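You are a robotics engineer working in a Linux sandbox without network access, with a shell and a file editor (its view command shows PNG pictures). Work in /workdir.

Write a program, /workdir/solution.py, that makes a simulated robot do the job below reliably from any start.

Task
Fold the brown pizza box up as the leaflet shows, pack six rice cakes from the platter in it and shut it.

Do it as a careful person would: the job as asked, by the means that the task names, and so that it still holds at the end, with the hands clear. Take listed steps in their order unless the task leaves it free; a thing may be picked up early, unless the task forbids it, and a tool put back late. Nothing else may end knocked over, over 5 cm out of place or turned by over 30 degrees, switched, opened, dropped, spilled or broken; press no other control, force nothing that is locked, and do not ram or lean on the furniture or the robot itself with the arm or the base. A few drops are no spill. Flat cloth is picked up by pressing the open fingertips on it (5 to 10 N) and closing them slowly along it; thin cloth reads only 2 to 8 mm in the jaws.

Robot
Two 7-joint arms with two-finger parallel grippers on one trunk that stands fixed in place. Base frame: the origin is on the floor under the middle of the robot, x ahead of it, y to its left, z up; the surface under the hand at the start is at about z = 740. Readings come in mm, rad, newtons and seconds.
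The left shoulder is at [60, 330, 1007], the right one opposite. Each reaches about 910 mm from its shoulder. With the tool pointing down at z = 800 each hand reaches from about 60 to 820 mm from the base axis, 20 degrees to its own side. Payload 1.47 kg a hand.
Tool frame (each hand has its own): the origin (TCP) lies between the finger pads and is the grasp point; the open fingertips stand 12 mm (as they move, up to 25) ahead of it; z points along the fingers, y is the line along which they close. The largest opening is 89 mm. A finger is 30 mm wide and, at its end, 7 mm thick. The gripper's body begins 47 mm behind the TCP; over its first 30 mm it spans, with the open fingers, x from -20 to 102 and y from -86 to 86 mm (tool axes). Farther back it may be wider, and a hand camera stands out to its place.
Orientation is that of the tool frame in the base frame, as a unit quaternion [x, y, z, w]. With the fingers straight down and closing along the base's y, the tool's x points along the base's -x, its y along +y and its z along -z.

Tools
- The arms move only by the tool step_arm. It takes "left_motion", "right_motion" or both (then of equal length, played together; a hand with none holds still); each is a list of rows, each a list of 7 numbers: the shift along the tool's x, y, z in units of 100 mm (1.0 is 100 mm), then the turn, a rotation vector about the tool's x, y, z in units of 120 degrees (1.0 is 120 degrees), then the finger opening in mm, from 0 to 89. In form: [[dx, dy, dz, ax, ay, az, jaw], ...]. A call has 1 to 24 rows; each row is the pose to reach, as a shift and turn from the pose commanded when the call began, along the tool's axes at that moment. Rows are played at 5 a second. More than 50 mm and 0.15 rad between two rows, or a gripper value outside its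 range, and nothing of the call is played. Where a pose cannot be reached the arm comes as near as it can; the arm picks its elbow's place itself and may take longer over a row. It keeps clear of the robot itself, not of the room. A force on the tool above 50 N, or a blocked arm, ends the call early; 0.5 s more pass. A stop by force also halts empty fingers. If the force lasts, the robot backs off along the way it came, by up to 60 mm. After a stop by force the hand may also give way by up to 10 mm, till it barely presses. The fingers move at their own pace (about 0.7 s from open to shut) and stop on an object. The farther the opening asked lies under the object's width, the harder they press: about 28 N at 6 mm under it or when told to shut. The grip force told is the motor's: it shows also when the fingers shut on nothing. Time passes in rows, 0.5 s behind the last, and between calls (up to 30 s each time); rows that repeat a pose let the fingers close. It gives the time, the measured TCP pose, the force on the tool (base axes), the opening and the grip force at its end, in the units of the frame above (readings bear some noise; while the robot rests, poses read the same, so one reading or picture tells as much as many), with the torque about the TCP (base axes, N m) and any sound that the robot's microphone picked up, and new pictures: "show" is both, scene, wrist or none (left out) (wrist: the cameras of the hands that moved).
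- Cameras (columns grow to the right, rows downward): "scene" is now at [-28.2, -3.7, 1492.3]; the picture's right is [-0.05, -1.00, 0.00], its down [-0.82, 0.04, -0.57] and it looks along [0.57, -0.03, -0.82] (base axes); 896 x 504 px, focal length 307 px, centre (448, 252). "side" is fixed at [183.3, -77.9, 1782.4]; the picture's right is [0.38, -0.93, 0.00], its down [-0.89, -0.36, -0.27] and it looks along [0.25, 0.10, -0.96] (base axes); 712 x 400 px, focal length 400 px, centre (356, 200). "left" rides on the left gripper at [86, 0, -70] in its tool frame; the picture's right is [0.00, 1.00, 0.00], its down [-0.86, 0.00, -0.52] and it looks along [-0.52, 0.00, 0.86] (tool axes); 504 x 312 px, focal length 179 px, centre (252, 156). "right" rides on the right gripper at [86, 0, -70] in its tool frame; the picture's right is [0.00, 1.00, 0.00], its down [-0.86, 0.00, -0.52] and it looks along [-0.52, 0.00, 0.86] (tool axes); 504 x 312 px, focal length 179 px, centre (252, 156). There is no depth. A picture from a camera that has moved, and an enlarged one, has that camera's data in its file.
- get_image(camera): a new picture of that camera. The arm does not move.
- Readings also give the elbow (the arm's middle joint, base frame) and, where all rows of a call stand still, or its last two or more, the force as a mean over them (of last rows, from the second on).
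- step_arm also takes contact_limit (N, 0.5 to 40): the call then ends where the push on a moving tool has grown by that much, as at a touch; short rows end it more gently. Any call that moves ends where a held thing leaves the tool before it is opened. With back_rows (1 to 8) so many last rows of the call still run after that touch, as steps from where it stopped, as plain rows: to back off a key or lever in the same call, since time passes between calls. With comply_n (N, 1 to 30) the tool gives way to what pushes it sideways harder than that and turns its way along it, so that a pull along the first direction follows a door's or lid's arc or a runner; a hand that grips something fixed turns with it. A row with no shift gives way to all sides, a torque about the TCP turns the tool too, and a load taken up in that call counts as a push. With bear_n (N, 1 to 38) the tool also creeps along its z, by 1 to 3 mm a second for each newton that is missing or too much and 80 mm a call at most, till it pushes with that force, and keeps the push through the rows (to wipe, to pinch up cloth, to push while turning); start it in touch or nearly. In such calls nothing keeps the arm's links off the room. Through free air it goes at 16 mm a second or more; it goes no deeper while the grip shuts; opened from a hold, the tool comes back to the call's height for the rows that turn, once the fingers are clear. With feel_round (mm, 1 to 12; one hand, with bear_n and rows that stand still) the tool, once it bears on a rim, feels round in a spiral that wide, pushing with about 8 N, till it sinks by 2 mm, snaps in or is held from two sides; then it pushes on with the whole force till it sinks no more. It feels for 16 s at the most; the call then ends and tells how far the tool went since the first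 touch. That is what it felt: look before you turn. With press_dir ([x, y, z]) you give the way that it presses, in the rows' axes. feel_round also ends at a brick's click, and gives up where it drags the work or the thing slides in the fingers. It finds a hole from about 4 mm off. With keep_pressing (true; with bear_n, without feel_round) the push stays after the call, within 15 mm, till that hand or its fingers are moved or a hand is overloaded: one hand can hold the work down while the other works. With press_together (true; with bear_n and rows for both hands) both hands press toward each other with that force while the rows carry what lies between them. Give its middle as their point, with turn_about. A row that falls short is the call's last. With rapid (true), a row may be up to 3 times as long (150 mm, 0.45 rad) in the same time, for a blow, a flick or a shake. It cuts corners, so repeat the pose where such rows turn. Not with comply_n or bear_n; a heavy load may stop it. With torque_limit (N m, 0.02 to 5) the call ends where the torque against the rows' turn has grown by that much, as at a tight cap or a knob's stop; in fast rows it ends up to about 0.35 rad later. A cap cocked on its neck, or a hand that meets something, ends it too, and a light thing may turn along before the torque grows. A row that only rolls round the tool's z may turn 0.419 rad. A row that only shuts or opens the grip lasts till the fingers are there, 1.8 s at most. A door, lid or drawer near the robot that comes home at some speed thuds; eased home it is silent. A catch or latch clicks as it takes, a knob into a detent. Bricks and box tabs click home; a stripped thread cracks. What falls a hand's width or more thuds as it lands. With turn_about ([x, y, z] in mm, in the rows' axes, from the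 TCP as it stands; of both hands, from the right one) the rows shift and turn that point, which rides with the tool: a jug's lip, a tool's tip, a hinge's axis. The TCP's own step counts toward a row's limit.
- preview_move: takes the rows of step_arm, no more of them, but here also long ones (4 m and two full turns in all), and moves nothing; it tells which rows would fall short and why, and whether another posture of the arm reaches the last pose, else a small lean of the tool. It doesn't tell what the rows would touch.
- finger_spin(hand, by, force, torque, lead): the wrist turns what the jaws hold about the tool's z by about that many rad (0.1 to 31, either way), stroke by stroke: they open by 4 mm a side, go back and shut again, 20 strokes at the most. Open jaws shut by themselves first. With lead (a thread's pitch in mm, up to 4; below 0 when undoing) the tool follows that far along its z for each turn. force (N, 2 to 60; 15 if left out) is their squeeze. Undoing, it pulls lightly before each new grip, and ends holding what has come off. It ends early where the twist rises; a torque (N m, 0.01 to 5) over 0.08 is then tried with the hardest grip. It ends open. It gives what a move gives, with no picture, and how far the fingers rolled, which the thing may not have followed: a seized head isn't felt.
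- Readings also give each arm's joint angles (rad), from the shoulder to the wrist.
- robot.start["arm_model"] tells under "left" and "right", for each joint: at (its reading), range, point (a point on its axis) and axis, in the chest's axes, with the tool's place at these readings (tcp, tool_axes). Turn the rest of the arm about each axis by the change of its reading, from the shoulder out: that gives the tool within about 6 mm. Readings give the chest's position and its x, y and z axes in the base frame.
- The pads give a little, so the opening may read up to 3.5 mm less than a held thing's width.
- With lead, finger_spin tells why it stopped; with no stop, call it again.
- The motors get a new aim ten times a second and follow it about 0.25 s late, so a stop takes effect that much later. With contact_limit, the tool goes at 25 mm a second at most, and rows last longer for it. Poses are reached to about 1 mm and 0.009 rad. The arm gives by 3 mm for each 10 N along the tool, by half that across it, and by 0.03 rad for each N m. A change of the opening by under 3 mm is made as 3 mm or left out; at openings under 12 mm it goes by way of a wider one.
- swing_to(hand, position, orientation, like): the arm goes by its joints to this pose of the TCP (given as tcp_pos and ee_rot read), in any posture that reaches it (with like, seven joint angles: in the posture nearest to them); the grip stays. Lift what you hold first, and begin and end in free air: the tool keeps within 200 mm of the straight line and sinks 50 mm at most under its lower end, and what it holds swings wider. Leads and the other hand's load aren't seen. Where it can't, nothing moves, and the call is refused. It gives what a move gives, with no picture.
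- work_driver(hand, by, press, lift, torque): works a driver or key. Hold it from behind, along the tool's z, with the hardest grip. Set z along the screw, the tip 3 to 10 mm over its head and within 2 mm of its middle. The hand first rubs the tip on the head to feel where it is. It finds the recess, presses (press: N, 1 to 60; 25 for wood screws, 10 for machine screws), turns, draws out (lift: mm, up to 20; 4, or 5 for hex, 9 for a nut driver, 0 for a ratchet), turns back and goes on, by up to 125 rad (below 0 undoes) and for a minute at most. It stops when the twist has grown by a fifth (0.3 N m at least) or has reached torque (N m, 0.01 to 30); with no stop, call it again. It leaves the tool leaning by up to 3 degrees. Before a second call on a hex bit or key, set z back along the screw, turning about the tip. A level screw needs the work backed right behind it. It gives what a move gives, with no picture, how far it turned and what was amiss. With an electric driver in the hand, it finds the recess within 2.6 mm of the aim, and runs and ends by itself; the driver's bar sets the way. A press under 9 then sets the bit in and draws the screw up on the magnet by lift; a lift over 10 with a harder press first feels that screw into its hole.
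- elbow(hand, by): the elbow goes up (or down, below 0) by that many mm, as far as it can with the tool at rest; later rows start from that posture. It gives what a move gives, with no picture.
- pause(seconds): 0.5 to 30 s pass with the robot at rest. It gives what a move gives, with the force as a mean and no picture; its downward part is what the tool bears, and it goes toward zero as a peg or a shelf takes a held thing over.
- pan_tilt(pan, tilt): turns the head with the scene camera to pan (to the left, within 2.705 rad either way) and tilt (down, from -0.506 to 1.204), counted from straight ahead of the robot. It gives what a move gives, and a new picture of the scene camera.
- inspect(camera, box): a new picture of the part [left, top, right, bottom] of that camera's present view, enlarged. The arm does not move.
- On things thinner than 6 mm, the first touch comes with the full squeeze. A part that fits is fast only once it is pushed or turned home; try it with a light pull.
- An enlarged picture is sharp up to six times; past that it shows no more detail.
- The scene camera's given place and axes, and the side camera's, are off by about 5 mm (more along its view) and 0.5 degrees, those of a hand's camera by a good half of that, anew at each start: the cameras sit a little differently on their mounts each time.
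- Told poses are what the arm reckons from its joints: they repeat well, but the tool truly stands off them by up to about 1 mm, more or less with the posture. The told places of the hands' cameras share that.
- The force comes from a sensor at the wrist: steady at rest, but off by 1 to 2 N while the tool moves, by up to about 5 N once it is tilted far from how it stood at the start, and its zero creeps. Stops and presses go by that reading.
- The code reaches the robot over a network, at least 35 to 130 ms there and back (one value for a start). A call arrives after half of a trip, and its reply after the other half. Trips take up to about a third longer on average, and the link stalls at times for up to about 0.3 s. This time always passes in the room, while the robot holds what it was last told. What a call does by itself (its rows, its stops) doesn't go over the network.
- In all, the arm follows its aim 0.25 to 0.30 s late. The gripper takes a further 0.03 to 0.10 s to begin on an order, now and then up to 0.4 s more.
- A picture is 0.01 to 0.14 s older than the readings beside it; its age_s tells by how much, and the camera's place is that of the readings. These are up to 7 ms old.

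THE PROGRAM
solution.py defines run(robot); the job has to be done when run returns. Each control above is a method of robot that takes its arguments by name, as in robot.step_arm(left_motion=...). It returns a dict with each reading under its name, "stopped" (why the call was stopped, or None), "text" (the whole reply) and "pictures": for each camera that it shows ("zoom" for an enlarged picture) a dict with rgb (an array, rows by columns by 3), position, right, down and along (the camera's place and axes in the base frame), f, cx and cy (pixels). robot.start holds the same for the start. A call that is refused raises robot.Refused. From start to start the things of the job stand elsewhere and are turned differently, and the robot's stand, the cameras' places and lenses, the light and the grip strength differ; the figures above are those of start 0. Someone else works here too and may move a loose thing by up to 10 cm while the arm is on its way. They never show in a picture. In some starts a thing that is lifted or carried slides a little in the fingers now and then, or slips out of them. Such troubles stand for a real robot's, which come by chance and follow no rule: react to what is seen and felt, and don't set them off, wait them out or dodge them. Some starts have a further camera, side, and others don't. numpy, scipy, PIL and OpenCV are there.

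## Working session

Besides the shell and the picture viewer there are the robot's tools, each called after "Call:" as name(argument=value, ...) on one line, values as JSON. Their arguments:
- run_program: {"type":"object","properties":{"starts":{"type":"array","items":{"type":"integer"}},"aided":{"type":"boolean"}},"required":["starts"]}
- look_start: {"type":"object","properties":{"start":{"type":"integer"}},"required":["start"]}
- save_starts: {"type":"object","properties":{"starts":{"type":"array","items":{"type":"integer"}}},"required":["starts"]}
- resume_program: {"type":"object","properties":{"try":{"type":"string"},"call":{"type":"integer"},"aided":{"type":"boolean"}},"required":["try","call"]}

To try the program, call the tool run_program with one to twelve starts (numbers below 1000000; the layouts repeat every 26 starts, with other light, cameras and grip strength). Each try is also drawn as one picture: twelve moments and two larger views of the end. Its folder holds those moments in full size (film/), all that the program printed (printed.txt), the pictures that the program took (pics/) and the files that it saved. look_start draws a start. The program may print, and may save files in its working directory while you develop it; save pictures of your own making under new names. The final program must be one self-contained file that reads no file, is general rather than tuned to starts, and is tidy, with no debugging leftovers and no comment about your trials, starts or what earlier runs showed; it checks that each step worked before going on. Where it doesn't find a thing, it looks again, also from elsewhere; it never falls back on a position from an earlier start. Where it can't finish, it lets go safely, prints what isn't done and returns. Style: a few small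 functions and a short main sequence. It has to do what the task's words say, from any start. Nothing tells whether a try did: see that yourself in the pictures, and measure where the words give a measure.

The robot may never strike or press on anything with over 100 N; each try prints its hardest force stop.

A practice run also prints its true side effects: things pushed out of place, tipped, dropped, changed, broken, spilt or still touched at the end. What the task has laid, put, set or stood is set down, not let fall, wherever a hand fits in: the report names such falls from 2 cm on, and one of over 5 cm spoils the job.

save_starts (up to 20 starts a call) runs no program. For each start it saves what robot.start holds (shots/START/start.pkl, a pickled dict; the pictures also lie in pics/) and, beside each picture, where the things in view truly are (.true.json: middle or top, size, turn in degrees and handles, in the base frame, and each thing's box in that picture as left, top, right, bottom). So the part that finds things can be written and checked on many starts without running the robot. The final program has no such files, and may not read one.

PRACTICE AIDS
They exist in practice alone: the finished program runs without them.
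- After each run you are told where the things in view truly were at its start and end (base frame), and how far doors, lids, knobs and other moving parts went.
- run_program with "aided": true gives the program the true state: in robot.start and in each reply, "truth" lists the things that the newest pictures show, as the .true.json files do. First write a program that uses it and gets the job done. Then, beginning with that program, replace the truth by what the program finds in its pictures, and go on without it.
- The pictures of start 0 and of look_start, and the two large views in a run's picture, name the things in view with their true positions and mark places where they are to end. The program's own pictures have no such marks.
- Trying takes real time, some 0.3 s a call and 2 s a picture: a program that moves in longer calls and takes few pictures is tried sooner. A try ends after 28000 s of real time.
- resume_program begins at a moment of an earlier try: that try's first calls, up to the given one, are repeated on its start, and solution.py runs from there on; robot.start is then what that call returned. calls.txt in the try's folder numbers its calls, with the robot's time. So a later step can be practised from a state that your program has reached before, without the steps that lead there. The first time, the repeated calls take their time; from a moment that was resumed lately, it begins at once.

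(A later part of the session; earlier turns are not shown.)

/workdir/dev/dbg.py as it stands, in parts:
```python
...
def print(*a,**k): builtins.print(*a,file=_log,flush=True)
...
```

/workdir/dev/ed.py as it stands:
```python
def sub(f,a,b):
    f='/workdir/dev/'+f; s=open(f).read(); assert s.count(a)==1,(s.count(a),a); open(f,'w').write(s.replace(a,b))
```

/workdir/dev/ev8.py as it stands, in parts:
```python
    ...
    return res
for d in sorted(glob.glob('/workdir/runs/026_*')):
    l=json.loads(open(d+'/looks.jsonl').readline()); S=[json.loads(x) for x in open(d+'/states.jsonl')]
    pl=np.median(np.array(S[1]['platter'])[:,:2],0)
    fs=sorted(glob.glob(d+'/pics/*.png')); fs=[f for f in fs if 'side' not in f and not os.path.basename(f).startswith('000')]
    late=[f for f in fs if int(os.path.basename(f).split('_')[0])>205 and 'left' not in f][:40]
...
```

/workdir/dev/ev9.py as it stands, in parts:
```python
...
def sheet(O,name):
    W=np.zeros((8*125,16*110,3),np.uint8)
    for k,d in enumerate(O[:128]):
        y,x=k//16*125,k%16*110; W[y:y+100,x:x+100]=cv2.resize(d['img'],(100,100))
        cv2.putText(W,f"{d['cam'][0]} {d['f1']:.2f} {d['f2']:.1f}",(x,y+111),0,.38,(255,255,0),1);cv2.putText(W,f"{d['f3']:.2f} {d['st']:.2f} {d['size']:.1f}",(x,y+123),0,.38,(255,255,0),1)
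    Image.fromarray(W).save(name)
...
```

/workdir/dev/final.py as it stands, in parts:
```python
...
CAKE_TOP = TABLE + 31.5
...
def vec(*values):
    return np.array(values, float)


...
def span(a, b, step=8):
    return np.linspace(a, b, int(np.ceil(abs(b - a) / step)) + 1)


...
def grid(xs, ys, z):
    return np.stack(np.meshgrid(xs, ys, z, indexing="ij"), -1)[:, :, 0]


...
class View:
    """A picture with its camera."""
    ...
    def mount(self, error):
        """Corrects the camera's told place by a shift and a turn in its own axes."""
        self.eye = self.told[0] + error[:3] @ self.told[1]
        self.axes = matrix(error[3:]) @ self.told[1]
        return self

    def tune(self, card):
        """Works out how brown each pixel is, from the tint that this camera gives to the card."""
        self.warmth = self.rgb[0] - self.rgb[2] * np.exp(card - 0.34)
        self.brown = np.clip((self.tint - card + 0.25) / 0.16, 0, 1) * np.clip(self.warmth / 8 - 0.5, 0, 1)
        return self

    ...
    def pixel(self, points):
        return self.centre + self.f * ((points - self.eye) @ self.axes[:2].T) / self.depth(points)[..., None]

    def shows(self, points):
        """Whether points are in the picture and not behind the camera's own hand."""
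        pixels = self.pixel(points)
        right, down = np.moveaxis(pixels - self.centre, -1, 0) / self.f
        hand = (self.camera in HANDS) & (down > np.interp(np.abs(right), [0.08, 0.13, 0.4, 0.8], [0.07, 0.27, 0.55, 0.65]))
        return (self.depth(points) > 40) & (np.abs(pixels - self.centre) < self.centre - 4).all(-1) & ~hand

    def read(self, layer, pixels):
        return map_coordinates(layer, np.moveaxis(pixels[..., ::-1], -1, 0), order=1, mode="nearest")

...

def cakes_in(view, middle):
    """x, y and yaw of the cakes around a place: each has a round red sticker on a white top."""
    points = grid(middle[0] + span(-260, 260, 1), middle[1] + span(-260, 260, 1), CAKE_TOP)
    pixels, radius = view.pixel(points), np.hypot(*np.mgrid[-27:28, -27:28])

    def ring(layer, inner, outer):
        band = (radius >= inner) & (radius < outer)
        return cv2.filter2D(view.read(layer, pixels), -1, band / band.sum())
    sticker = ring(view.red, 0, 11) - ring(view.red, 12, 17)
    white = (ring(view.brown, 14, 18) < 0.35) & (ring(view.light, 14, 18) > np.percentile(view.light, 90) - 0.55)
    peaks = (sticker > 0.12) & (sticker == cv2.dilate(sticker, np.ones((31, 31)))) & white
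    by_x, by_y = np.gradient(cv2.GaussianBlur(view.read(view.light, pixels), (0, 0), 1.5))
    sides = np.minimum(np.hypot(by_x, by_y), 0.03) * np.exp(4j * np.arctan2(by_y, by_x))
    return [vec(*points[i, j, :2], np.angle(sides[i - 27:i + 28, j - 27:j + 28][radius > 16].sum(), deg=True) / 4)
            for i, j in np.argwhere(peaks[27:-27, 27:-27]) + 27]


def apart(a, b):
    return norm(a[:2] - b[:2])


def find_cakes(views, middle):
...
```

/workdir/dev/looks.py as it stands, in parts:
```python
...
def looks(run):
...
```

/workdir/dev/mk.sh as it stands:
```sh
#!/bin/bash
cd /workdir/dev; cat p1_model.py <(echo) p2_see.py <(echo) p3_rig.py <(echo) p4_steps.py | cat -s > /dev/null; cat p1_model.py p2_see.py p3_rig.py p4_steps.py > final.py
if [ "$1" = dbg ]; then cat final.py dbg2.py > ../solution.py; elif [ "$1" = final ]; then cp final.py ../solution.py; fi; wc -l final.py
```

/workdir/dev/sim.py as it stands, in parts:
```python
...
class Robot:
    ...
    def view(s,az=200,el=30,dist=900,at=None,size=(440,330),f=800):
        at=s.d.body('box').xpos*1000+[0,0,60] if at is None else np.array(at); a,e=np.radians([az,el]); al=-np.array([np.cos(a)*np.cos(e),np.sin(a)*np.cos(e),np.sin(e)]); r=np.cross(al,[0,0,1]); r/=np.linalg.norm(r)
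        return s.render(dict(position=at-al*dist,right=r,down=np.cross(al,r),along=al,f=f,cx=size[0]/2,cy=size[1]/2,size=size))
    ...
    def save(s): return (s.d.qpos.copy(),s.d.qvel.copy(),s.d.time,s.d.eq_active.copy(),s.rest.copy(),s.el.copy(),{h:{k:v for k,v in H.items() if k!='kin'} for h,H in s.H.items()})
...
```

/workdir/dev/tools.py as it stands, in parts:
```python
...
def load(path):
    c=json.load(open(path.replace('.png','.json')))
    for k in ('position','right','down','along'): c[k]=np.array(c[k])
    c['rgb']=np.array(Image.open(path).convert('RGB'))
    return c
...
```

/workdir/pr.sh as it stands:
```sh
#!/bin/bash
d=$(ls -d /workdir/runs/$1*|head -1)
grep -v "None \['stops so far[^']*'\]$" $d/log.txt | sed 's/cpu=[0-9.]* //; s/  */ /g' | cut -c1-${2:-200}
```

View /workdir/my/s.png

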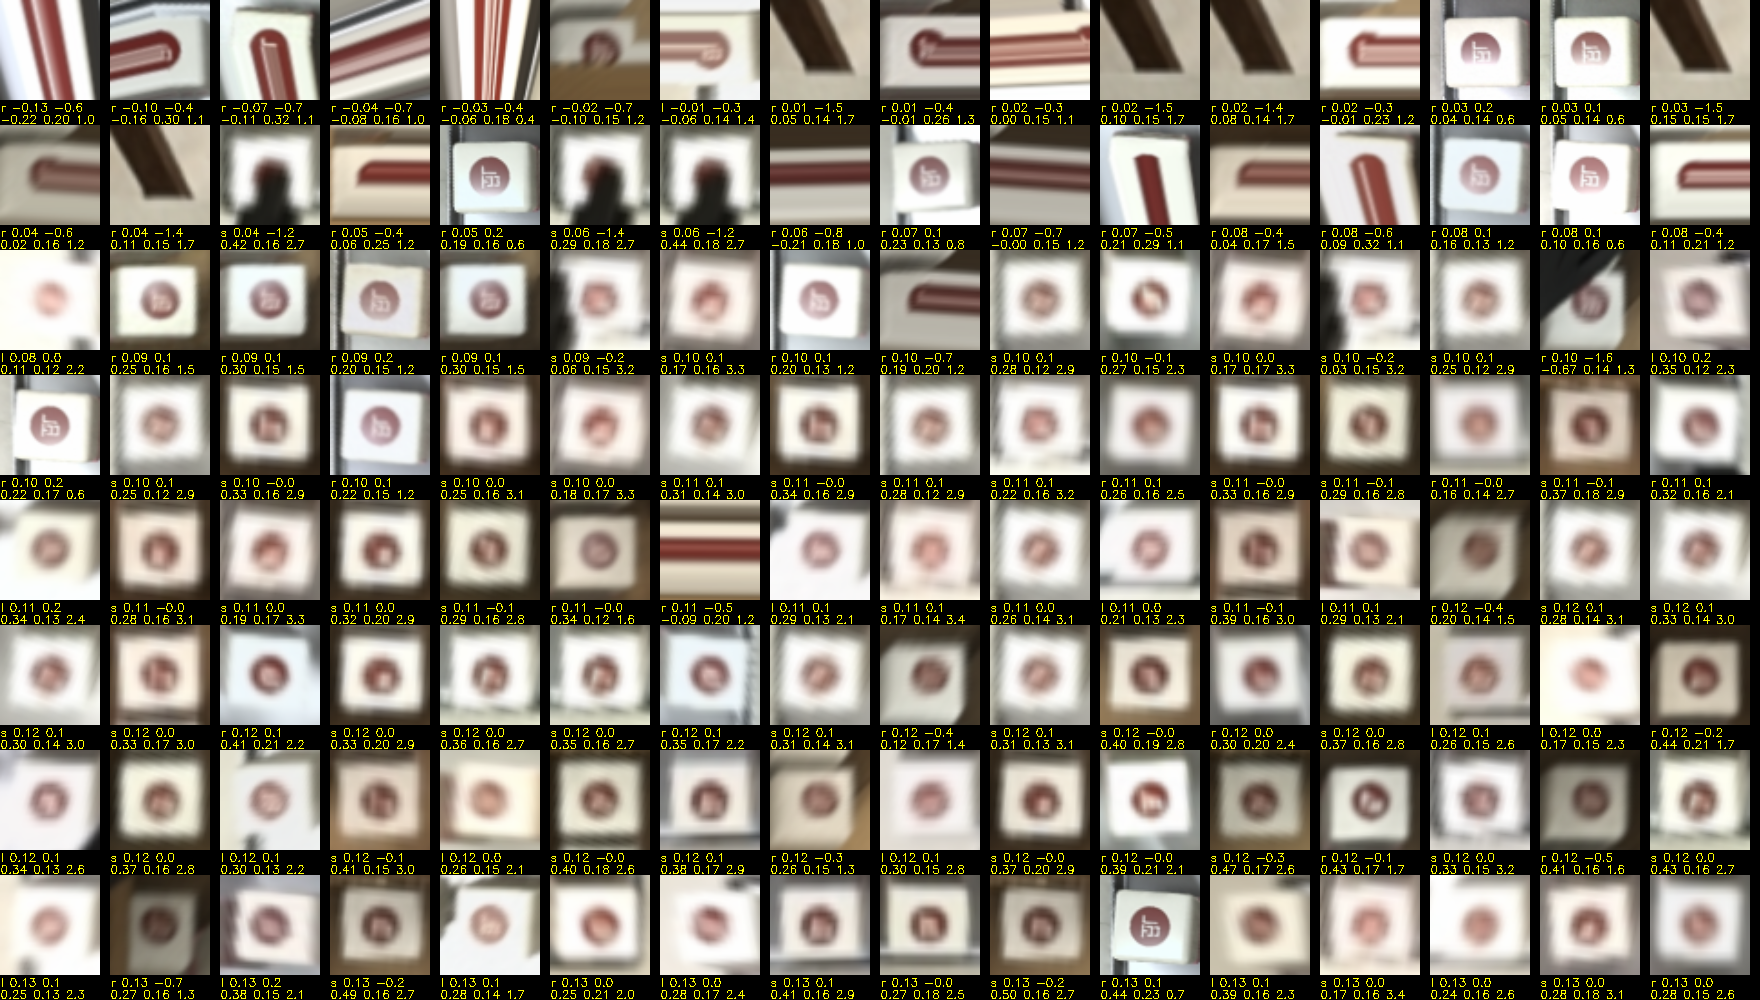

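View /workdir/my/s2.png

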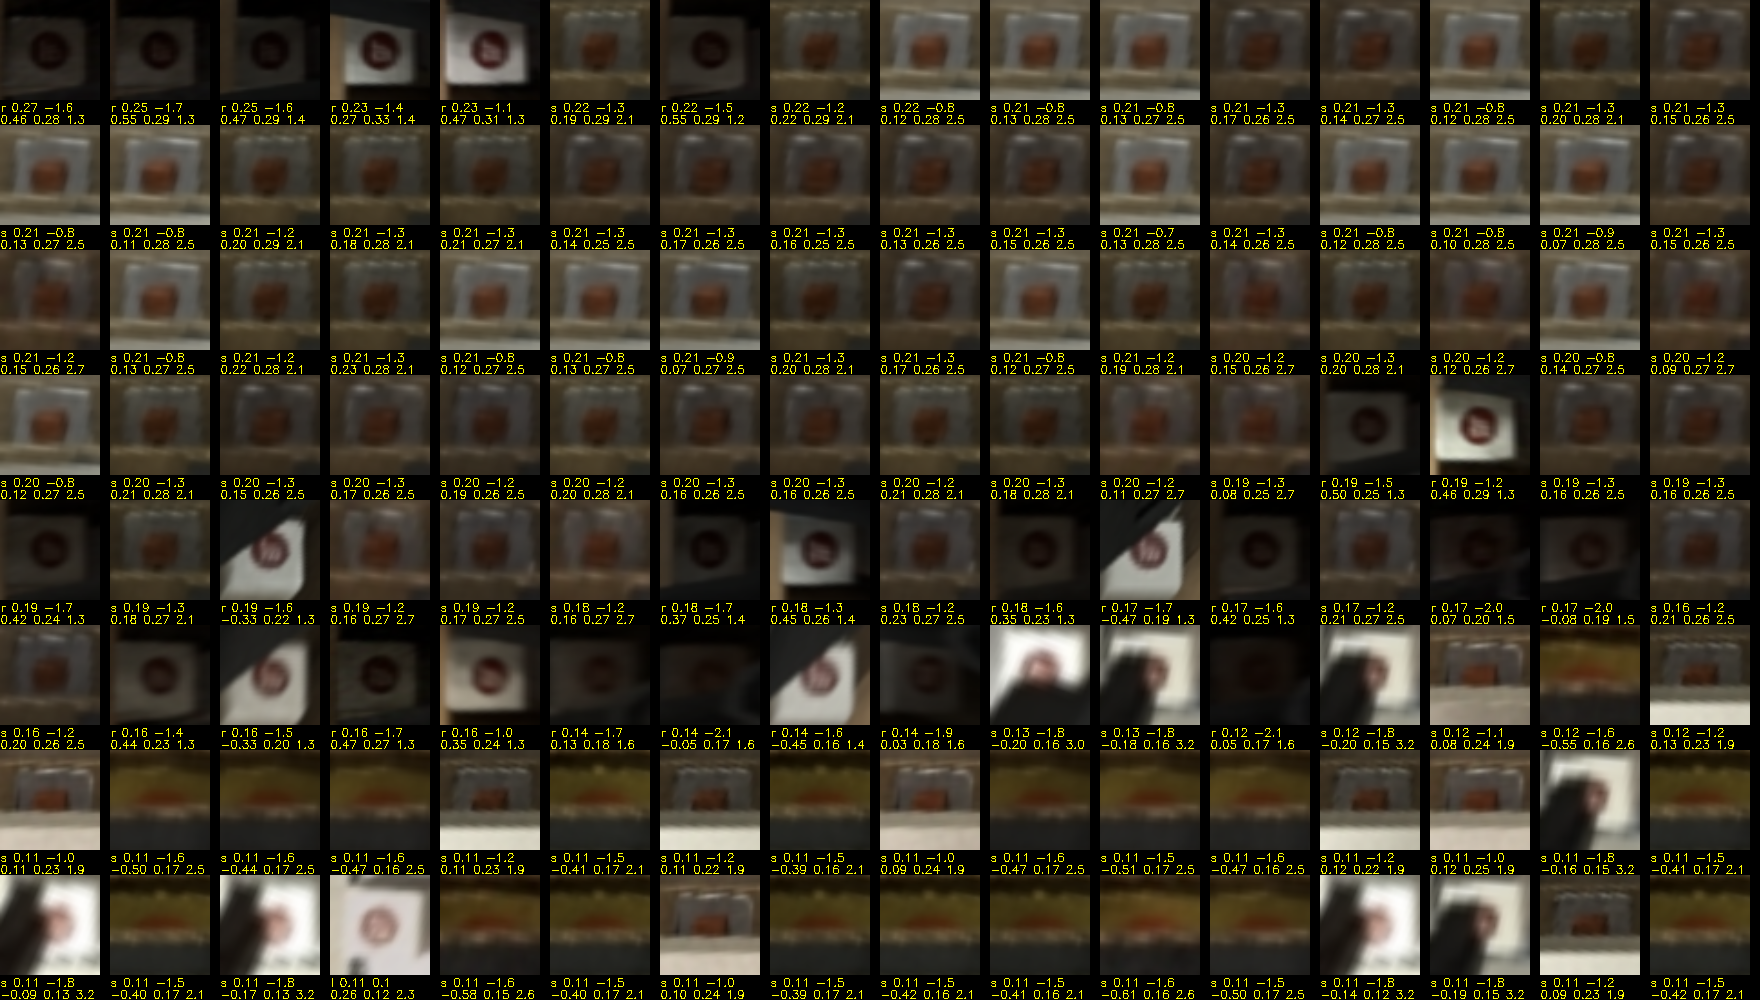

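```bash
cd /workdir/dev; cat >> ev9.py <<'E'
for d in D:
    B=cv2.GaussianBlur(d['L']['light'].astype(np.float32),(0,0),1.5); d['f2']=B[(r>=14)&(r<17)].min()-d['p90']
M=sorted([d for d in D if d['shows'] and d['f2']>-.8],key=lambda d:d['f2']); M2=sorted([d for d in D if d['shows'] and d['f2']>-.8],key=lambda d:d['st']);print(len(M), sum(d['shows'] for d in O))
sheet(M[:64]+M2[:64],'/workdir/my/s.png')
E
python ev9.py
```

```text
3136 2170 [0.00578761 0.09344313 0.11412063 0.13466423 0.18904105]
2047 2056
```

View /workdir/my/s.png

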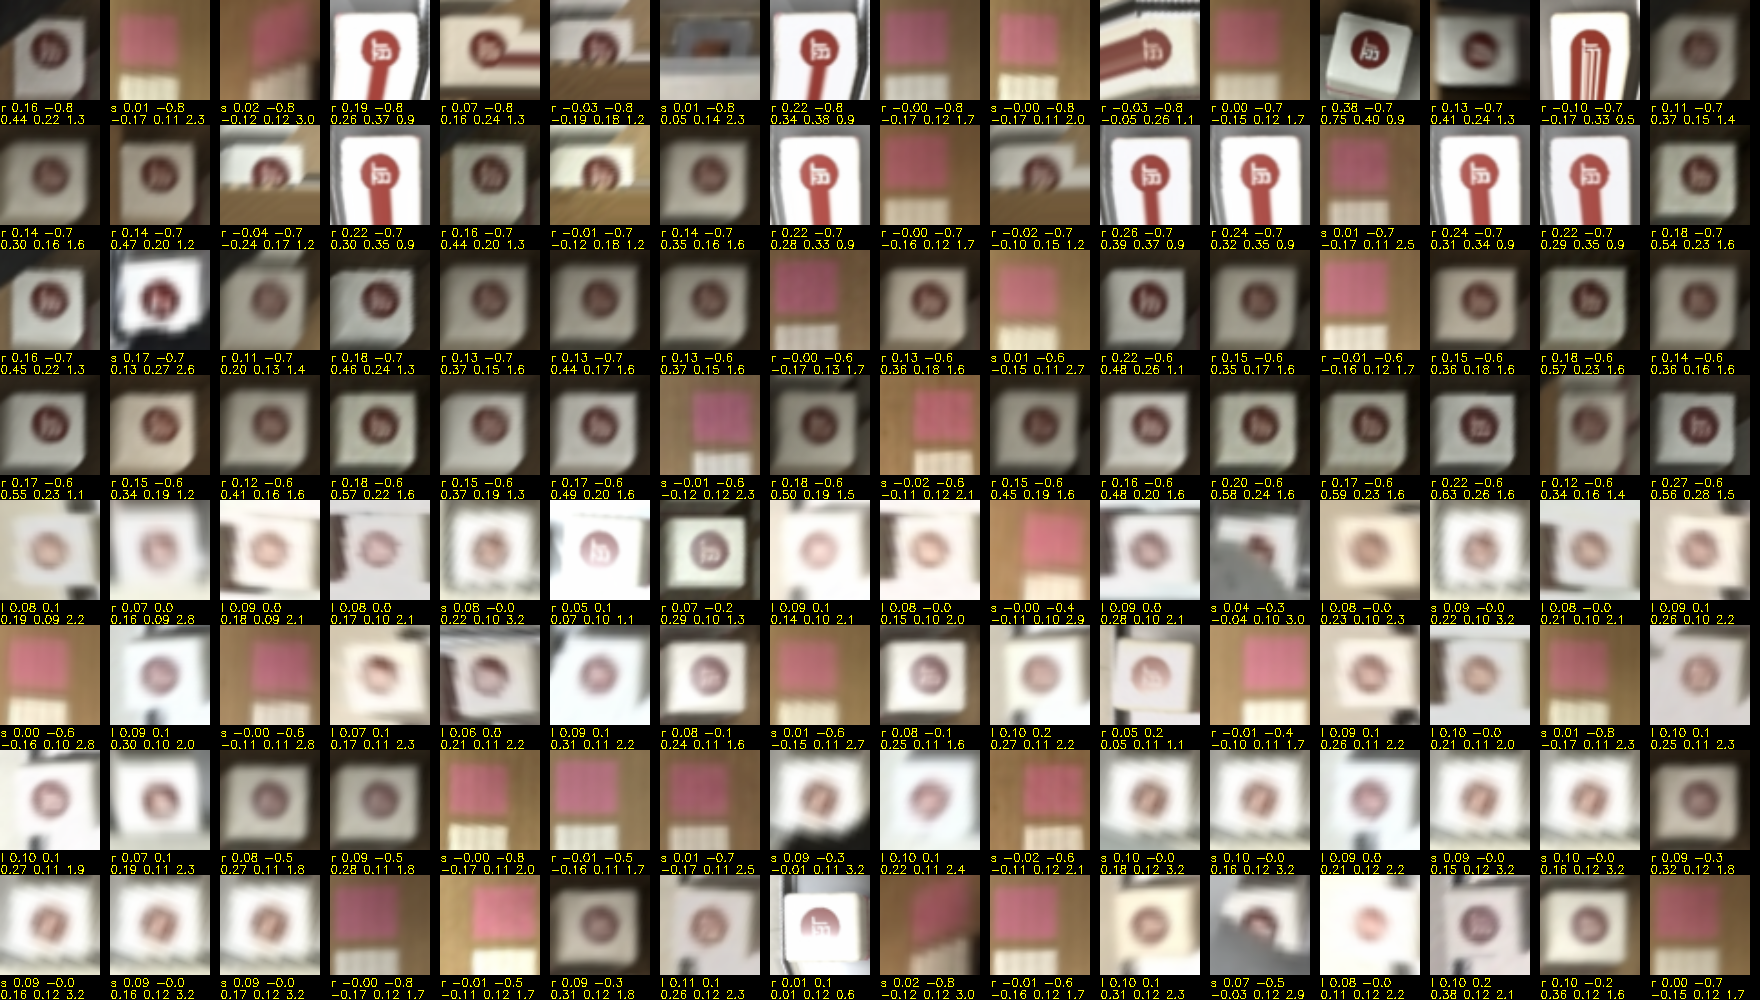

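```bash
cd /workdir/dev; cat > /tmp/e.py <<'E'
from ed import sub
import re
s=open('p2_see.py').read()
a=s.index('def cakes_in'); b=s.index('def apart')
s=s[:a]+'''def cakes_in(view, middle):
    """x, y and yaw of the cakes around a place: each has a round red sticker with white all round it."""
    points = grid(middle[0] + span(-260, 260, 1), middle[1] + span(-260, 260, 1), CAKE_TOP)
    pixels, radius = view.pixel(points), np.hypot(*np.mgrid[-27:28, -27:28])
    red, brown, light = (view.read(layer, pixels) for layer in (view.red, view.brown, view.light))
    light = cv2.GaussianBlur(light, (0, 0), 1.5)

    def ring(inner, outer):
        band = (radius >= inner) & (radius < outer)
        return band / band.sum()
    sticker = cv2.filter2D(red, -1, ring(0, 11) - ring(12, 17))
    darkest = cv2.erode(light * view.contains(pixels), np.uint8(ring(14, 17) > 0))
    white = (cv2.filter2D(brown, -1, ring(14, 18)) < 0.35) & (darkest > np.percentile(view.light, 90) - 0.7)
    peaks = (sticker > 0.07) & (sticker == cv2.dilate(sticker, np.ones((31, 31)))) & white
    by_x, by_y = np.gradient(light)
    sides = np.minimum(np.hypot(by_x, by_y), 0.03) * np.exp(4j * np.arctan2(by_y, by_x))
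    return [vec(*points[i, j, :2], np.angle(sides[i - 27:i + 28, j - 27:j + 28][radius > 16].sum(), deg=True) / 4)
            for i, j in np.argwhere(peaks[27:-27, 27:-27]) + 27]


'''+s[b:]
open('p2_see.py','w').write(s)
sub('p2_see.py','''    def shows(self, points):''','''    def contains(self, pixels):
        return (np.abs(pixels - self.centre) < self.centre - 4).all(-1)

    def shows(self, points):''')
sub('p2_see.py','''(np.abs(pixels - self.centre) < self.centre - 4).all(-1) & ~hand''','''self.contains(pixels) & ~hand''')
E
PYTHONPATH=. python /tmp/e.py; ./mk.sh
cat > ev10.py <<'E'
import sys,glob,json,os,pickle
from final import *
from tools import load
from PIL import Image
out=[]
for d in sorted(glob.glob('/workdir/runs/026_*')):
    l=json.loads(open(d+'/looks.jsonl').readline()); S=[json.loads(x) for x in open(d+'/states.jsonl')]
    pl=np.median(np.array(S[1]['platter'])[:,:2],0)
    fs=sorted(glob.glob(d+'/pics/*.png')); fs=[f for f in fs if 'side' not in f and not os.path.basename(f).startswith('000')]
    late=[f for f in fs if int(os.path.basename(f).split('_')[0])>205 and 'left' not in f][:40]
    cnt=[]
    for f in fs[:6]+late:
        cam=os.path.basename(f)[:-4].split('_')[1]; pic=load(f)
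        v=View(cam,pic).mount(np.array(l['mounts'][cam])).tune(l['tints'][cam])
        C=cakes_in(v,pl+[-20,50]); cnt.append(cam[0]+str(len(C)))
        for c in C:
            px=v.pixel(grid(c[0]+span(-27,27,1),c[1]+span(-27,27,1),CAKE_TOP)); r=np.hypot(*np.mgrid[-27:28,-27:28]); red=v.read(v.red,px)
            out.append(dict(f=f,cam=cam,c=c,st=red[r<11].mean()-red[(r>=12)&(r<17)].mean(),img=np.clip(np.stack([v.read(k,px) for k in v.rgb],-1)-8,0,255).astype(np.uint8)))
    print(d[-3:],' '.join(cnt),flush=True)
pickle.dump(out,open('/tmp/cakes2.pkl','wb'))
m=np.median([cv2.normalize(d['img'].astype(np.float32),None,0,1,cv2.NORM_MINMAX) for d in out],0)[12:43,12:43]
for d in out: d['cc']=np.corrcoef(m.ravel(),d['img'][12:43,12:43].ravel())[0,1]
O=sorted(out,key=lambda d:d['st'])[:48]+sorted(out,key=lambda d:d['cc'])[:48]
W=np.zeros((6*115,16*110,3),np.uint8)
for k,d in enumerate(O):
    y,x=k//16*115,k%16*110; W[y:y+100,x:x+100]=cv2.resize(d['img'],(100,100)); cv2.putText(W,f"{d['cam'][0]} {d['st']:.2f} {d['cc']:.2f}",(x,y+111),0,.38,(255,255,0),1)
Image.fromarray(W).save('/workdir/my/s.png')
E
python ev10.py
```

```text
1073 final.py
104 l5 r6 s6 l6 r2 s4 s3 s3 s3 r2 s2 r4 s5 r6 s5 r4 r6 s5 r3 r6 s5 r4 r6 s5 r5 r6 s5 r2 r6 s4 r3 r6 s5 r3 r6 s6 r5 s6 r4 s6 r4 s6 r0 s0 r0 s0
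105 l6 r6 s6 l4 r2 s6 r2 s3 r4 s5 r6 s5 r4 r6 s5 r3 r6 s5 r4 r6 s5 r6 r6 s5 r2 r6 s5 r4 r6 s6 r5 s6 r4 s6 r4 s6 r0 s0 r0 s0
106 l5 r5 s6 l4 r2 s6 s1 r2 s3 r4 s5 r6 s5 r4 r3 r6 s5 r5 r6 s5 r5 r6 s5 r3 r6 s5 r4 r6 s6 r2 r0 r2 r6 s6 r4 r6 s6 r5 s6 r4 s6 r4 s6 r0 s0 r5
107 l5 r6 s6 l6 r2 s6 s2 r2 s3 r4 s5 r6 s5 r4 r6 s5 r3 r6 s5 r4 r6 s5 r4 r6 s5 r2 r6 s5 r4 r6 s6 r5 s6 r5 s6 r5 s6 r0 s0 r0 s0
108 l5 r6 s6 l6 r2 s6 s2 r2 s3 r4 s5 r4 s5 r4 r4 s5 r3 r4 s5 r4 r4 s5 r4 r4 s5 r2 r5 s5 r4 r6 s6 r4 s6 r5 s6 r5 s6 r0 s0 r0 s0
111 l5 r6 s6 l6 r2 s5 s3 s3 r2 s2 r4 s5 r4 s5 r4 r4 s5 r3 r4 s5 r4 r4 s5 r4 r4 s5 r2 r5 s5 r3 r6 s6 r4 s6 r6 s6 r6 s6 r0 s0 r6 s6 r0 s0 r0 s0
113 l5 r6 s6 l6 r2 s5 r1 s6 r1 s6 r1 s6
115 l5 r6 s6 l6 r2 s5 s5 s5 r2 s2 r4 s5 r6 s5 r4 r5 s5 r3 r6 s5 r4 r6 s5 r4 r6 s5 r3 r6 s5 r4 r5 s6 r4 s6 r6 s6 r6 s6 r0 s0 r0 s0
120 l5 r6 s6 l6 r2 s5 s4 s4 r2 s3 r4 s6 r6 s5 r4 r5 s4 r3 r5 s4 r4 r2 r4 s3 r3 r4 s3 r3 r3 s2 r1 r3 s3 r2 s3 r3 s3 r3 s3 r0 s0 r0 s0
121 l6 r6 s6 l6 r2 s6 s3 r2 s3 r4 s5 r6 s5 r0 r6 s5 r0 r6 s5 r0 r6 s5 r0 r6 s5 r0 r6 s5 r0 r6 s5 r0 r6 s5 r0 r6 s5 r0 r4 s5 r4 s5 r6 s5 r0 r6
129 l6 r6 s6 l0 r2 s6 s2 r2 s3 r3 s5 r4 s6 r4 r3 s5 r2 r3 r3 s5 r4 r2 s4 r3 r2 s4 r2 r2 s3 r1 r3 s3 r2 s3 r3 s3 r3 s3 r0 s0 r0 s0
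130 l5 r6 s6 l6 r2 s4 s3 s3 s3 r2 s2 r4 s5 r4 s5 r4 r4 s5 r3 r4 s5 r4 r4 s5 r5 r4 s5 r2 r5 s5 r3 r6 s6 r4 s6 r4 s6 r4 s6 r0 s0 r0 s0
```

View /workdir/my/s.png

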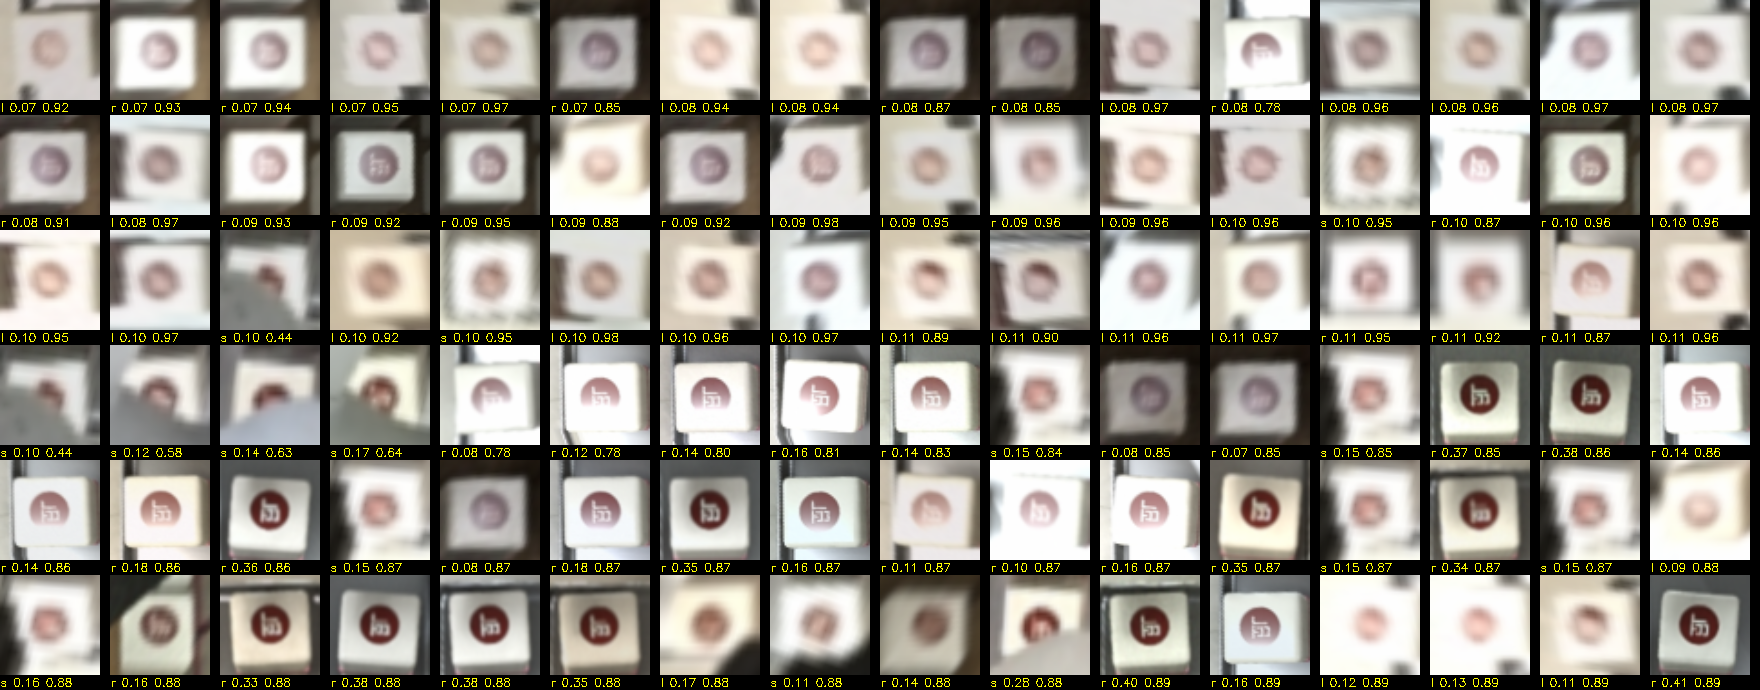

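```bash
cd /workdir; ./pr.sh 026_start113 170 | sed -n '/== 9/,$p' | head -50; cat dev/mv.py
```

```text
== 9 raise the front wall #94 t=200.2
 bring x=345 yaw=0.0
 look #103 t=219.0 x=343 y=114 yaw=0.4 sh [0.72 0.9 0.65] | err [-0.7 0.9 0.4] | true 
 bear left [-0.9 3.1 25.5]
 look #108 t=224.7 x=343 y=113 yaw=0.4 sh [0.72 0.38] | err [-1.1 0.4 0.4] | true 
 look #115 t=237.5 x=348 y=116 yaw=1.9 FW=42 sh [0.68 0.36] | err [-0.3 3. -0.1] | true FW=43
== 10 crease the front wall's top #115 t=237.5
 #118 t=248.0 None ['right hand out of reach, approached as far as the arm can: row 14 (row 14: joint 1 at its end (1 is at the shoulder); short by 2.0 mm and 0.087 rad)'
 look #121 t=251.0 x=345 y=113 yaw=2.0 WT=34 FW=38 sh [0.62 0.34] | err [-0.5 0.1 1. ] | true WT=37 FW=35
 FAILED CHECK crease the front wall's top
== 10 crease the front wall's top #121 t=251.0
 #124 t=261.3 stopped in row 12 (right hand): the held thing left the tool; the commanded pose is now the measured one ['right hand out of reach, approached as far as the
 #125 t=262.1 None ['right hand out of reach, approached as far as the arm can: row 1 (row 1: joint 1 at its end (1 is at the shoulder); short by 7.0 mm and 0.122 rad)']
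 #126 t=263.0 None ['right hand out of reach, approached as far as the arm can: row 1 (row 1: joint 1 at its end (1 is at the shoulder); short by 7.0 mm and 0.122 rad)']
 look #128 t=263.0 x=345 y=113 yaw=2.0 WT=34 FW=38 sh [0. 0.25] SEARCHED | err [-0.5 0.1 1. ] | true IW=9 WT=75 FW=30
 OVERRIDE wall_top
 LET GO step look(rig, box, **angles) ~~~~^^^^^^^^^^^^^^^^^^^^ File "solution.py", line 1108, in <lambda> old = globals()[name]; globals()[name] = lambda *a, **k: f(old, 
 #129 t=271.0 None ['right hand out of reach, approached as far as the arm can: row 2 (row 2: joint 1 at its end (1 is at the shoulder); short by 24.0 mm and 0.0 rad)']
 #130 t=272.2 stopped in row 3 (left hand): the force on the tool passed its limit at 50 N (the readings are from after the ['stops so far: 1, the hardest at 50 N']
 look #135 t=275.4 x=339 y=118 yaw=2.0 sh [0.65 0.6 0.53] | err [-1. -0.1 0. ] | true WT=68 FW=17
== 10 crease the front wall's top #135 t=275.4
 bear left [ 1. 3.1 22.5]
 look #139 t=280.1 x=339 y=117 yaw=1.9 sh [0.63 0.21] | err [-1. -0.5 -0.1] | true WT=68 FW=17
 #141 t=284.1 stopped in row 3 (right hand): the force on the tool passed its limit at 72 N (the readings are from after the ['stops so far: 2, the hardest at 72 N']
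 LET GO ^^^^^^^^^^^^^^^^^^^^^^^^^^^^^^^^^^^ File "solution.py", line 458, in go return self.follow({hand: [within_reach(hand, pose) for pose in way]}, step, limit) ~~~~~~
 look #149 t=295.3 x=340 y=118 yaw=2.0 WT=37 FW=18 sh [0.63 0.96 0.7 ] | err [-1.4 0.1 -0. ] | true WT=40 FW=16
== 11 roll the inner wall in #149 t=295.3
 bear left [ 0.5 1.4 25.5]
 look #153 t=303.7 x=340 y=117 yaw=1.9 sh [0.8 0.39] | err [-0.8 -0.2 -0.1] | true 
 look #170 t=333.3 x=339 y=144 yaw=1.9 FW=15 WT=36 IW=-4 sh [0.73 0.92 0.66] | err [-1.2 0.6 -0.1] | true WT=33 FW=16
 FAILED CHECK roll the inner wall in
== 11 roll the inner wall in #170 t=333.3
 bear left [ 1.4 3.9 24.5]
 look #174 t=342.7 x=339 y=143 yaw=1.9 sh [0.76 0.39] | err [-0.9 0.2 -0.1] | true 
 look #191 t=373.3 x=338 y=169 yaw=1.8 FW=15 WT=35 IW=-4 sh [0.7 0.94 0.68] | err [-0.9 0.1 0.8] | true WT=33 FW=16
 FAILED CHECK roll the inner wall in
== 11 roll the inner wall in #191 t=373.3
 bear left [ 1.8 1.9 26.5]
 look #195 t=382.7 x=338 y=168 yaw=1.8 sh [0.77 0.4 ] | err [-0.8 -0.6 0.8] | true 
 look #212 t=412.1 x=336 y=194 yaw=1.3 FW=15 WT=35 IW=-4 sh [0.7 0.94 0.63] | err [-1.6 0.5 0.3] | true WT=33 FW=16
 FAILED CHECK roll the inner wall in
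 LET GO NoneType: None 
END 425.0 calls 217
import sys,json,glob,numpy as np
np.set_printoptions(precision=2,suppress=True,linewidth=200)
d=glob.glob(f'/workdir/runs/{sys.argv[1]}*')[0]; a,b=int(sys.argv[2]),int(sys.argv[3]); hs=sys.argv[4] if len(sys.argv)>4 else 'lr'
for l in map(json.loads,open(d+'/moves.jsonl')):
    if a<=l['n']<=b:
        for h in('left','right'):
            if h[0] in hs and (h[0] in l['rows'] or hs!='lr'):
                print(l['n'],l['t'],h[0],l['rows'].get(h[0]),np.round(l[h+'_tcp_pos']),'F',np.round(l[h+'_wrist_force'],1),'w',l[h+'_gripper_width'],'g',l[h+'_grip_force'],'q',np.array(l[h+'_joint angles']),'el',np.round(l[h+'_elbow']),(l['stopped'] or '')[:30])
```

```bash
cd /workdir; for s in 104 105 106 107 108 111 113 115 120 121 129 130; do python - <<E
import json
d='runs/026_start$s/'
S=[json.loads(l) for l in open(d+'states.jsonl')]; M=[json.loads(l) for l in open(d+'moves.jsonl')]
a=[s for s in S if s['i']==10][0]; b=[s for s in S if s['n']>a['n']][0]
print($s,'x %.0f y %.0f'%(a['box']['x'],a['box']['y']),' | '.join(' '.join('%.2f'%q for q in m['right_joint angles'][:4]) for m in M if a['n']-4<=m['n']<=b['n'] and 'r' in m['rows']))
E
done
```

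```text
104 x 350 y 117 -0.02 -0.12 1.28 2.60 | 0.09 -0.35 1.18 2.90 | 0.82 -0.18 -0.05 2.27 | 1.07 -0.10 -0.64 2.67 | 1.13 0.18 -0.55 2.56 | 1.59 0.79 -0.67 1.71 | 1.63 0.54 -0.72 2.01 | 1.55 0.02 -0.74 2.34
105 x 447 y 117 1.06 0.08 -0.08 2.47 | 0.99 0.00 -0.13 2.71 | 1.23 0.10 -0.63 1.98 | 1.02 0.26 -0.76 2.35 | 1.02 0.43 -0.64 2.28 | 1.54 1.07 -0.93 1.46 | 1.62 0.40 -1.03 2.08
106 x 499 y 118 1.15 0.17 -0.28 2.37 | 1.09 0.11 -0.36 2.58 | 1.12 0.27 -0.61 1.80 | 0.72 0.35 -0.49 2.16 | 0.78 0.50 -0.43 2.10 | 1.32 1.14 -0.81 1.18 | 1.29 0.64 -0.73 1.86 | 1.29 0.48 -0.78 1.87
107 x 452 y 118 1.08 0.09 -0.09 2.45 | 1.02 0.01 -0.14 2.69 | 1.22 0.10 -0.61 1.98 | 0.99 0.26 -0.72 2.33 | 1.00 0.43 -0.60 2.26 | 1.51 1.09 -0.91 1.39 | 1.57 0.79 -0.93 1.81 | 1.58 0.42 -0.99 2.03
108 x 449 y 119 1.07 0.09 -0.08 2.46 | 1.00 0.01 -0.13 2.70 | 1.23 0.10 -0.62 1.98 | 1.01 0.24 -0.73 2.34 | 1.01 0.43 -0.61 2.27 | 1.51 1.09 -0.91 1.40 | 1.57 0.84 -0.94 1.75 | 1.61 0.40 -1.01 2.06
111 x 345 y 117 0.84 -0.04 0.43 2.59 | 0.80 -0.15 0.43 2.87 | 1.16 -0.19 -0.36 2.28 | 1.82 -0.55 -1.39 2.76 | 2.33 -0.80 -1.73 2.66 | 3.06 -1.38 -1.60 1.85 | 3.07 -1.38 -1.60 1.85 | 3.07 -1.38 -1.60 1.85
113 x 348 y 116 0.80 -0.05 0.46 2.60 | 0.77 -0.16 0.46 2.88 | 1.16 -0.20 -0.37 2.28 | 1.83 -0.62 -1.44 2.77 | 2.29 -0.86 -1.74 2.68 | 3.07 -1.37 -1.61 1.85 | 2.30 -1.66 -1.32 2.44
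115 x 351 y 63 0.71 -0.21 0.48 2.77 | 0.74 -0.28 0.47 2.98 | 1.08 -0.32 -0.39 2.38 | 1.55 -0.62 -1.35 2.82 | 2.07 -0.73 -1.71 2.77 | 3.06 -1.37 -1.66 1.85 | 2.35 -1.60 -1.26 2.39
120 x 350 y 15 0.95 -0.37 0.18 2.92 | 0.98 -0.30 0.23 3.01 | 1.19 -0.48 -0.57 2.47 | 1.35 -0.83 -1.49 2.85 | 1.78 -0.83 -1.78 2.84 | 1.75 0.63 -0.87 2.12 | 1.74 0.63 -0.87 2.12 | 1.54 -0.37 -0.94 2.59
121 x 401 y 67 0.41 -0.14 0.62 2.69 | 0.34 -0.23 0.59 2.92 | 0.90 -0.15 -0.29 2.24 | 0.97 0.02 -0.77 2.56 | 1.07 0.27 -0.72 2.49 | 1.65 0.87 -0.89 1.79 | 1.70 0.04 -1.05 2.33
129 x 450 y 65 0.79 -0.03 0.10 2.60 | 0.69 -0.09 0.03 2.81 | 1.15 -0.01 -0.62 2.08 | 1.01 0.25 -0.88 2.37 | 1.00 0.42 -0.74 2.32 | 1.61 1.04 -1.01 1.65 | 1.72 0.36 -1.20 2.16
130 x 353 y 119 0.05 -0.06 1.21 2.58 | 0.11 -0.30 1.14 2.88 | 0.82 -0.16 -0.05 2.26 | 0.99 -0.08 -0.56 2.67 | 1.12 0.18 -0.55 2.56 | 1.57 0.79 -0.66 1.69 | 1.53 0.02 -0.72 2.33
```

```bash
cd /workdir; for s in 104 105 106 107 108 111 115 120 129 130; do echo "--- $s"; ./pr.sh 026_start$s 210 | sed -n '/== 19/,$p' | grep -v "^==\|^END" | sed 's/LET GO.*/LET GO/; s/the readings are.*//'; done
```

```text
--- 104
 bear right [-3.8 -0.2 15. ]
 tuck left [-0.5 0.5 0.6] [ 0.8 -0.3 -1. ]
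 look #323 t=557.5 x=402 y=-2 yaw=-0.2 sh [0.97 0.71] | err [ 1.4 0.6 -0.2] | true 
 tuck right [-0.1 1.4 1. ] [ 1.6 -2.5 -0.8]
 tuck right [0. 0.2 0.8] [ 0.7 -0.6 -1.3]
 look #336 t=581.4 x=401 y=-2 yaw=-0.3 lid=95 BW=88 sh [0.76 0.89 0.96] | err [ 0.3 1. -0.3] | true flap=86 lid=93
--- 105
 bear right [-2.9 -0.6 17.4]
 tuck left [0.3 0.6 1.5] [ 0. -0.3 -0.1]
 look #292 t=510.1 x=500 y=-22 yaw=-0.5 sh [0.9 0.86] | err [-0.1 -1. 0.5] | true WT=90
 tuck right [0. 2.1 1.3] [-1.7 -4.8 4.5]
 tuck right [0.9 0.2 1.7] [-0.4 -0.2 0.1]
 look #305 t=534.0 x=499 y=-19 yaw=-0.3 lid=95 BW=89 sh [0.74 0.91 0.96] | err [-1. 1.5 0.7] | true WT=90 flap=85 lid=94
--- 106
 bear right [-4.4 -0.8 17.2]
 tuck left [0.3 0.1 2.2] [-0.1 -0.6 -0.1]
 look #311 t=528.0 x=550 y=-18 yaw=-0.4 sh [0.83 0.83] | err [-0.4 1.4 0.6] | true lid=64
 tuck right [0.4 1.5 2.3] [-1.7 -5.7 5.7]
 #313 t=534.5 stopped in row 7 (left hand): the force on the tool changed by as much as was asked; the commanded pose now li 
 tuck left [ 0.5 -0.8 0.6] [-1.3 -2. 4.4]
 tuck right [ 0.7 -0.7 1.2] [ 0. -0.6 -0.1]
 LET GO
 look #322 t=544.6 x=549 y=-16 yaw=-0.1 lid=39 BW=50 sh [0.56 0.99 0.98] | err [-0.5 2.4 -0.1] | true flap=38
 FAILED CHECK shut the lid
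 bear right [-3.2 -0.1 16.7]
 tuck left [ 0.2 -0.8 1.7] [ 0.3 -0.6 -0.1]
 look #333 t=568.9 x=548 y=-29 yaw=0.7 sh [0.74 0.75] | err [-0.7 4.1 1.7] | true flap=38 WT=90 IW=90
 tuck right [0.2 1.6 4.1] [-2.4 -7. 8.6]
 tuck right [1.1 0.2 3.8] [ 0.1 -1. -0.1]
 look #346 t=593.8 x=549 y=-33 yaw=-0.1 lid=91 BW=86 sh [0.75 0.8 0.88] | err [-0.8 -0.9 -0.1] | true WT=89 IW=90 flap=85 lid=95
--- 107
 bear right [-2.6 0.6 16.9]
 tuck left [-0.5 -0.4 1.7] [ 0.3 -0.2 0.4]
 look #294 t=532.1 x=502 y=-19 yaw=-0.3 sh [0.94 0.84] | err [ 1. 0.1 -0.3] | true 
 tuck right [0. 1.9 1.7] [ 0.1 -5.1 4.8]
 tuck right [ 0.4 -0.4 1.4] [ 0.5 -0.1 0.6]
 look #307 t=556.9 x=501 y=-18 yaw=-0.1 lid=91 BW=87 sh [0.73 0.74 0.82] | err [ 0.4 -0. -0.1] | true flap=85 lid=94
--- 108
 bear right [-1.6 2. 16.1]
 tuck left [-0.3 0.5 1.4] [ 0.3 -0.1 -0.6]
 look #293 t=523.0 x=499 y=-15 yaw=-0.3 sh [0.74 0.84] | err [-0.3 0.2 -0.3] | true 
 tuck right [0.9 1.7 1.2] [-1. -4.1 4.3]
 tuck right [0.8 0.7 1.8] [ 0. -0.1 -0.7]
 look #306 t=547.4 x=498 y=-14 yaw=0.1 lid=95 BW=88 sh [0.75 0.87 0.99] | err [-1.1 -0.2 0.1] | true flap=85 lid=94
--- 111
 bear right [-4.3 0. 18.2]
 tuck left [-0.3 2. 1.1] [-0.4 -0.2 0.4]
 look #305 t=523.1 x=398 y=-19 yaw=-0.0 sh [0.87 0.83] | err [-1.2 1.3 -0. ] | true lid=63 WT=91
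 tuck right [0.2 2.6 1.6] [-2.5 -5.8 8. ]
 #307 t=529.3 stopped in row 7 (left hand): the force on the tool changed by as much as was asked; the commanded pose now li 
 tuck left [0.3 0.8 0.6] [ 0. -1. 0.9]
 tuck right [0. 0.8 0.8] [-0.5 -0.3 0.6]
 LET GO
 look #316 t=539.0 x=398 y=-17 yaw=0.5 lid=36 BW=49 sh [0.74 0.99 0.86] | err [-0.9 1.5 0.5] | true WT=90 flap=65 lid=37
 FAILED CHECK shut the lid
 bear right [-3.3 0. 16.9]
 tuck left [0.2 0.5 1.1] [-0.1 -0.2 0.6]
 look #327 t=561.6 x=397 y=-28 yaw=0.5 sh [0.6 0.79] | err [-0.7 6. 0.5] | true flap=65 WT=92
 tuck right [-0.5 2.7 2.4] [-1.7 -5.1 7.5]
 tuck right [0.2 0.6 2. ] [-0.1 0.4 0.3]
 look #340 t=585.3 x=397 y=-31 yaw=0.1 lid=94 BW=89 sh [0.74 0.86 0.87] | err [-0.8 1.4 0.1] | true WT=92 flap=85 lid=94
--- 115
 bear right [-4.6 1.1 19.1]
 tuck left [0.7 1.6 1.4] [ 0.4 0.1 -0.1]
 look #305 t=546.2 x=401 y=-46 yaw=-1.2 sh [0.96 0.8 ] | err [ 0.2 -1.8 -0.2] | true WT=90 IW=90
 tuck right [0.5 2.2 1.6] [-1.3 -5.3 6.4]
 tuck right [0.4 0.6 2.4] [0.1 0. 0. ]
 look #318 t=570.4 x=401 y=-44 yaw=-1.1 lid=91 BW=88 sh [0.66 0.81 0.77] | err [-0.2 -0.3 -0.1] | true WT=90 IW=90 flap=85 lid=94
--- 120
 bear right [-3.3 3.6 18.2]
 tuck left [0.1 0.5 1.2] [ 0. -0.2 -0.1]
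 look #309 t=533.4 x=400 y=-37 yaw=-0.2 sh [0.87 0.83] | err [-1.1 0.7 -0.2] | true IW=93
 tuck right [0.6 1.2 1.7] [-1.7 -5.1 5.2]
 tuck right [ 0.5 -1.6 2.1] [-0.5 -0.2 -0.2]
 look #322 t=556.8 x=400 y=-38 yaw=-0.0 lid=98 BW=87 sh [0.72 0.71 0.99] | err [-1.4 0.1 -0. ] | true IW=93 flap=85 lid=94
--- 129
 bear right [-2.8 1. 17.8]
 tuck left [0.1 0.6 1.7] [ 0.2 -0.1 -0.2]
 look #298 t=506.6 x=500 y=-51 yaw=-0.7 sh [0.94 0.81] | err [ 0.8 -1.5 0.3] | true lid=64 WT=90 IW=90
 tuck right [0.1 2.7 1.2] [-1.2 -5.1 5. ]
 tuck right [0.7 0.7 2.2] [ 0.2 0.2 -0.2]
 look #311 t=530.3 x=499 y=-50 yaw=-0.5 lid=95 BW=88 sh [0.73 0.93 0.99] | err [ 0.3 -0.7 0.5] | true WT=89 IW=90 flap=85 lid=94
--- 130
 bear right [-3.4 -0.2 14.5]
 tuck left [ 1.1 0.6 -0.2] [-0.5 -0.4 -0.2]
 look #311 t=538.5 x=404 y=3 yaw=-0.2 sh [0.91 0.81] | err [ 1.6 1.9 -0.2] | true flap=54
 tuck right [ 1.3 1.6 -0.1] [-0.5 -2.8 0. ]
 tuck right [1.1 1. 0.5] [-0.8 -0.5 0.1]
 look #324 t=562.2 x=402 yaw=-0.3 lid=95 BW=84 sh [0.78 0.76 0.97] | err [ 0.4 -1.4 -0.3] | true flap=86 lid=92
```

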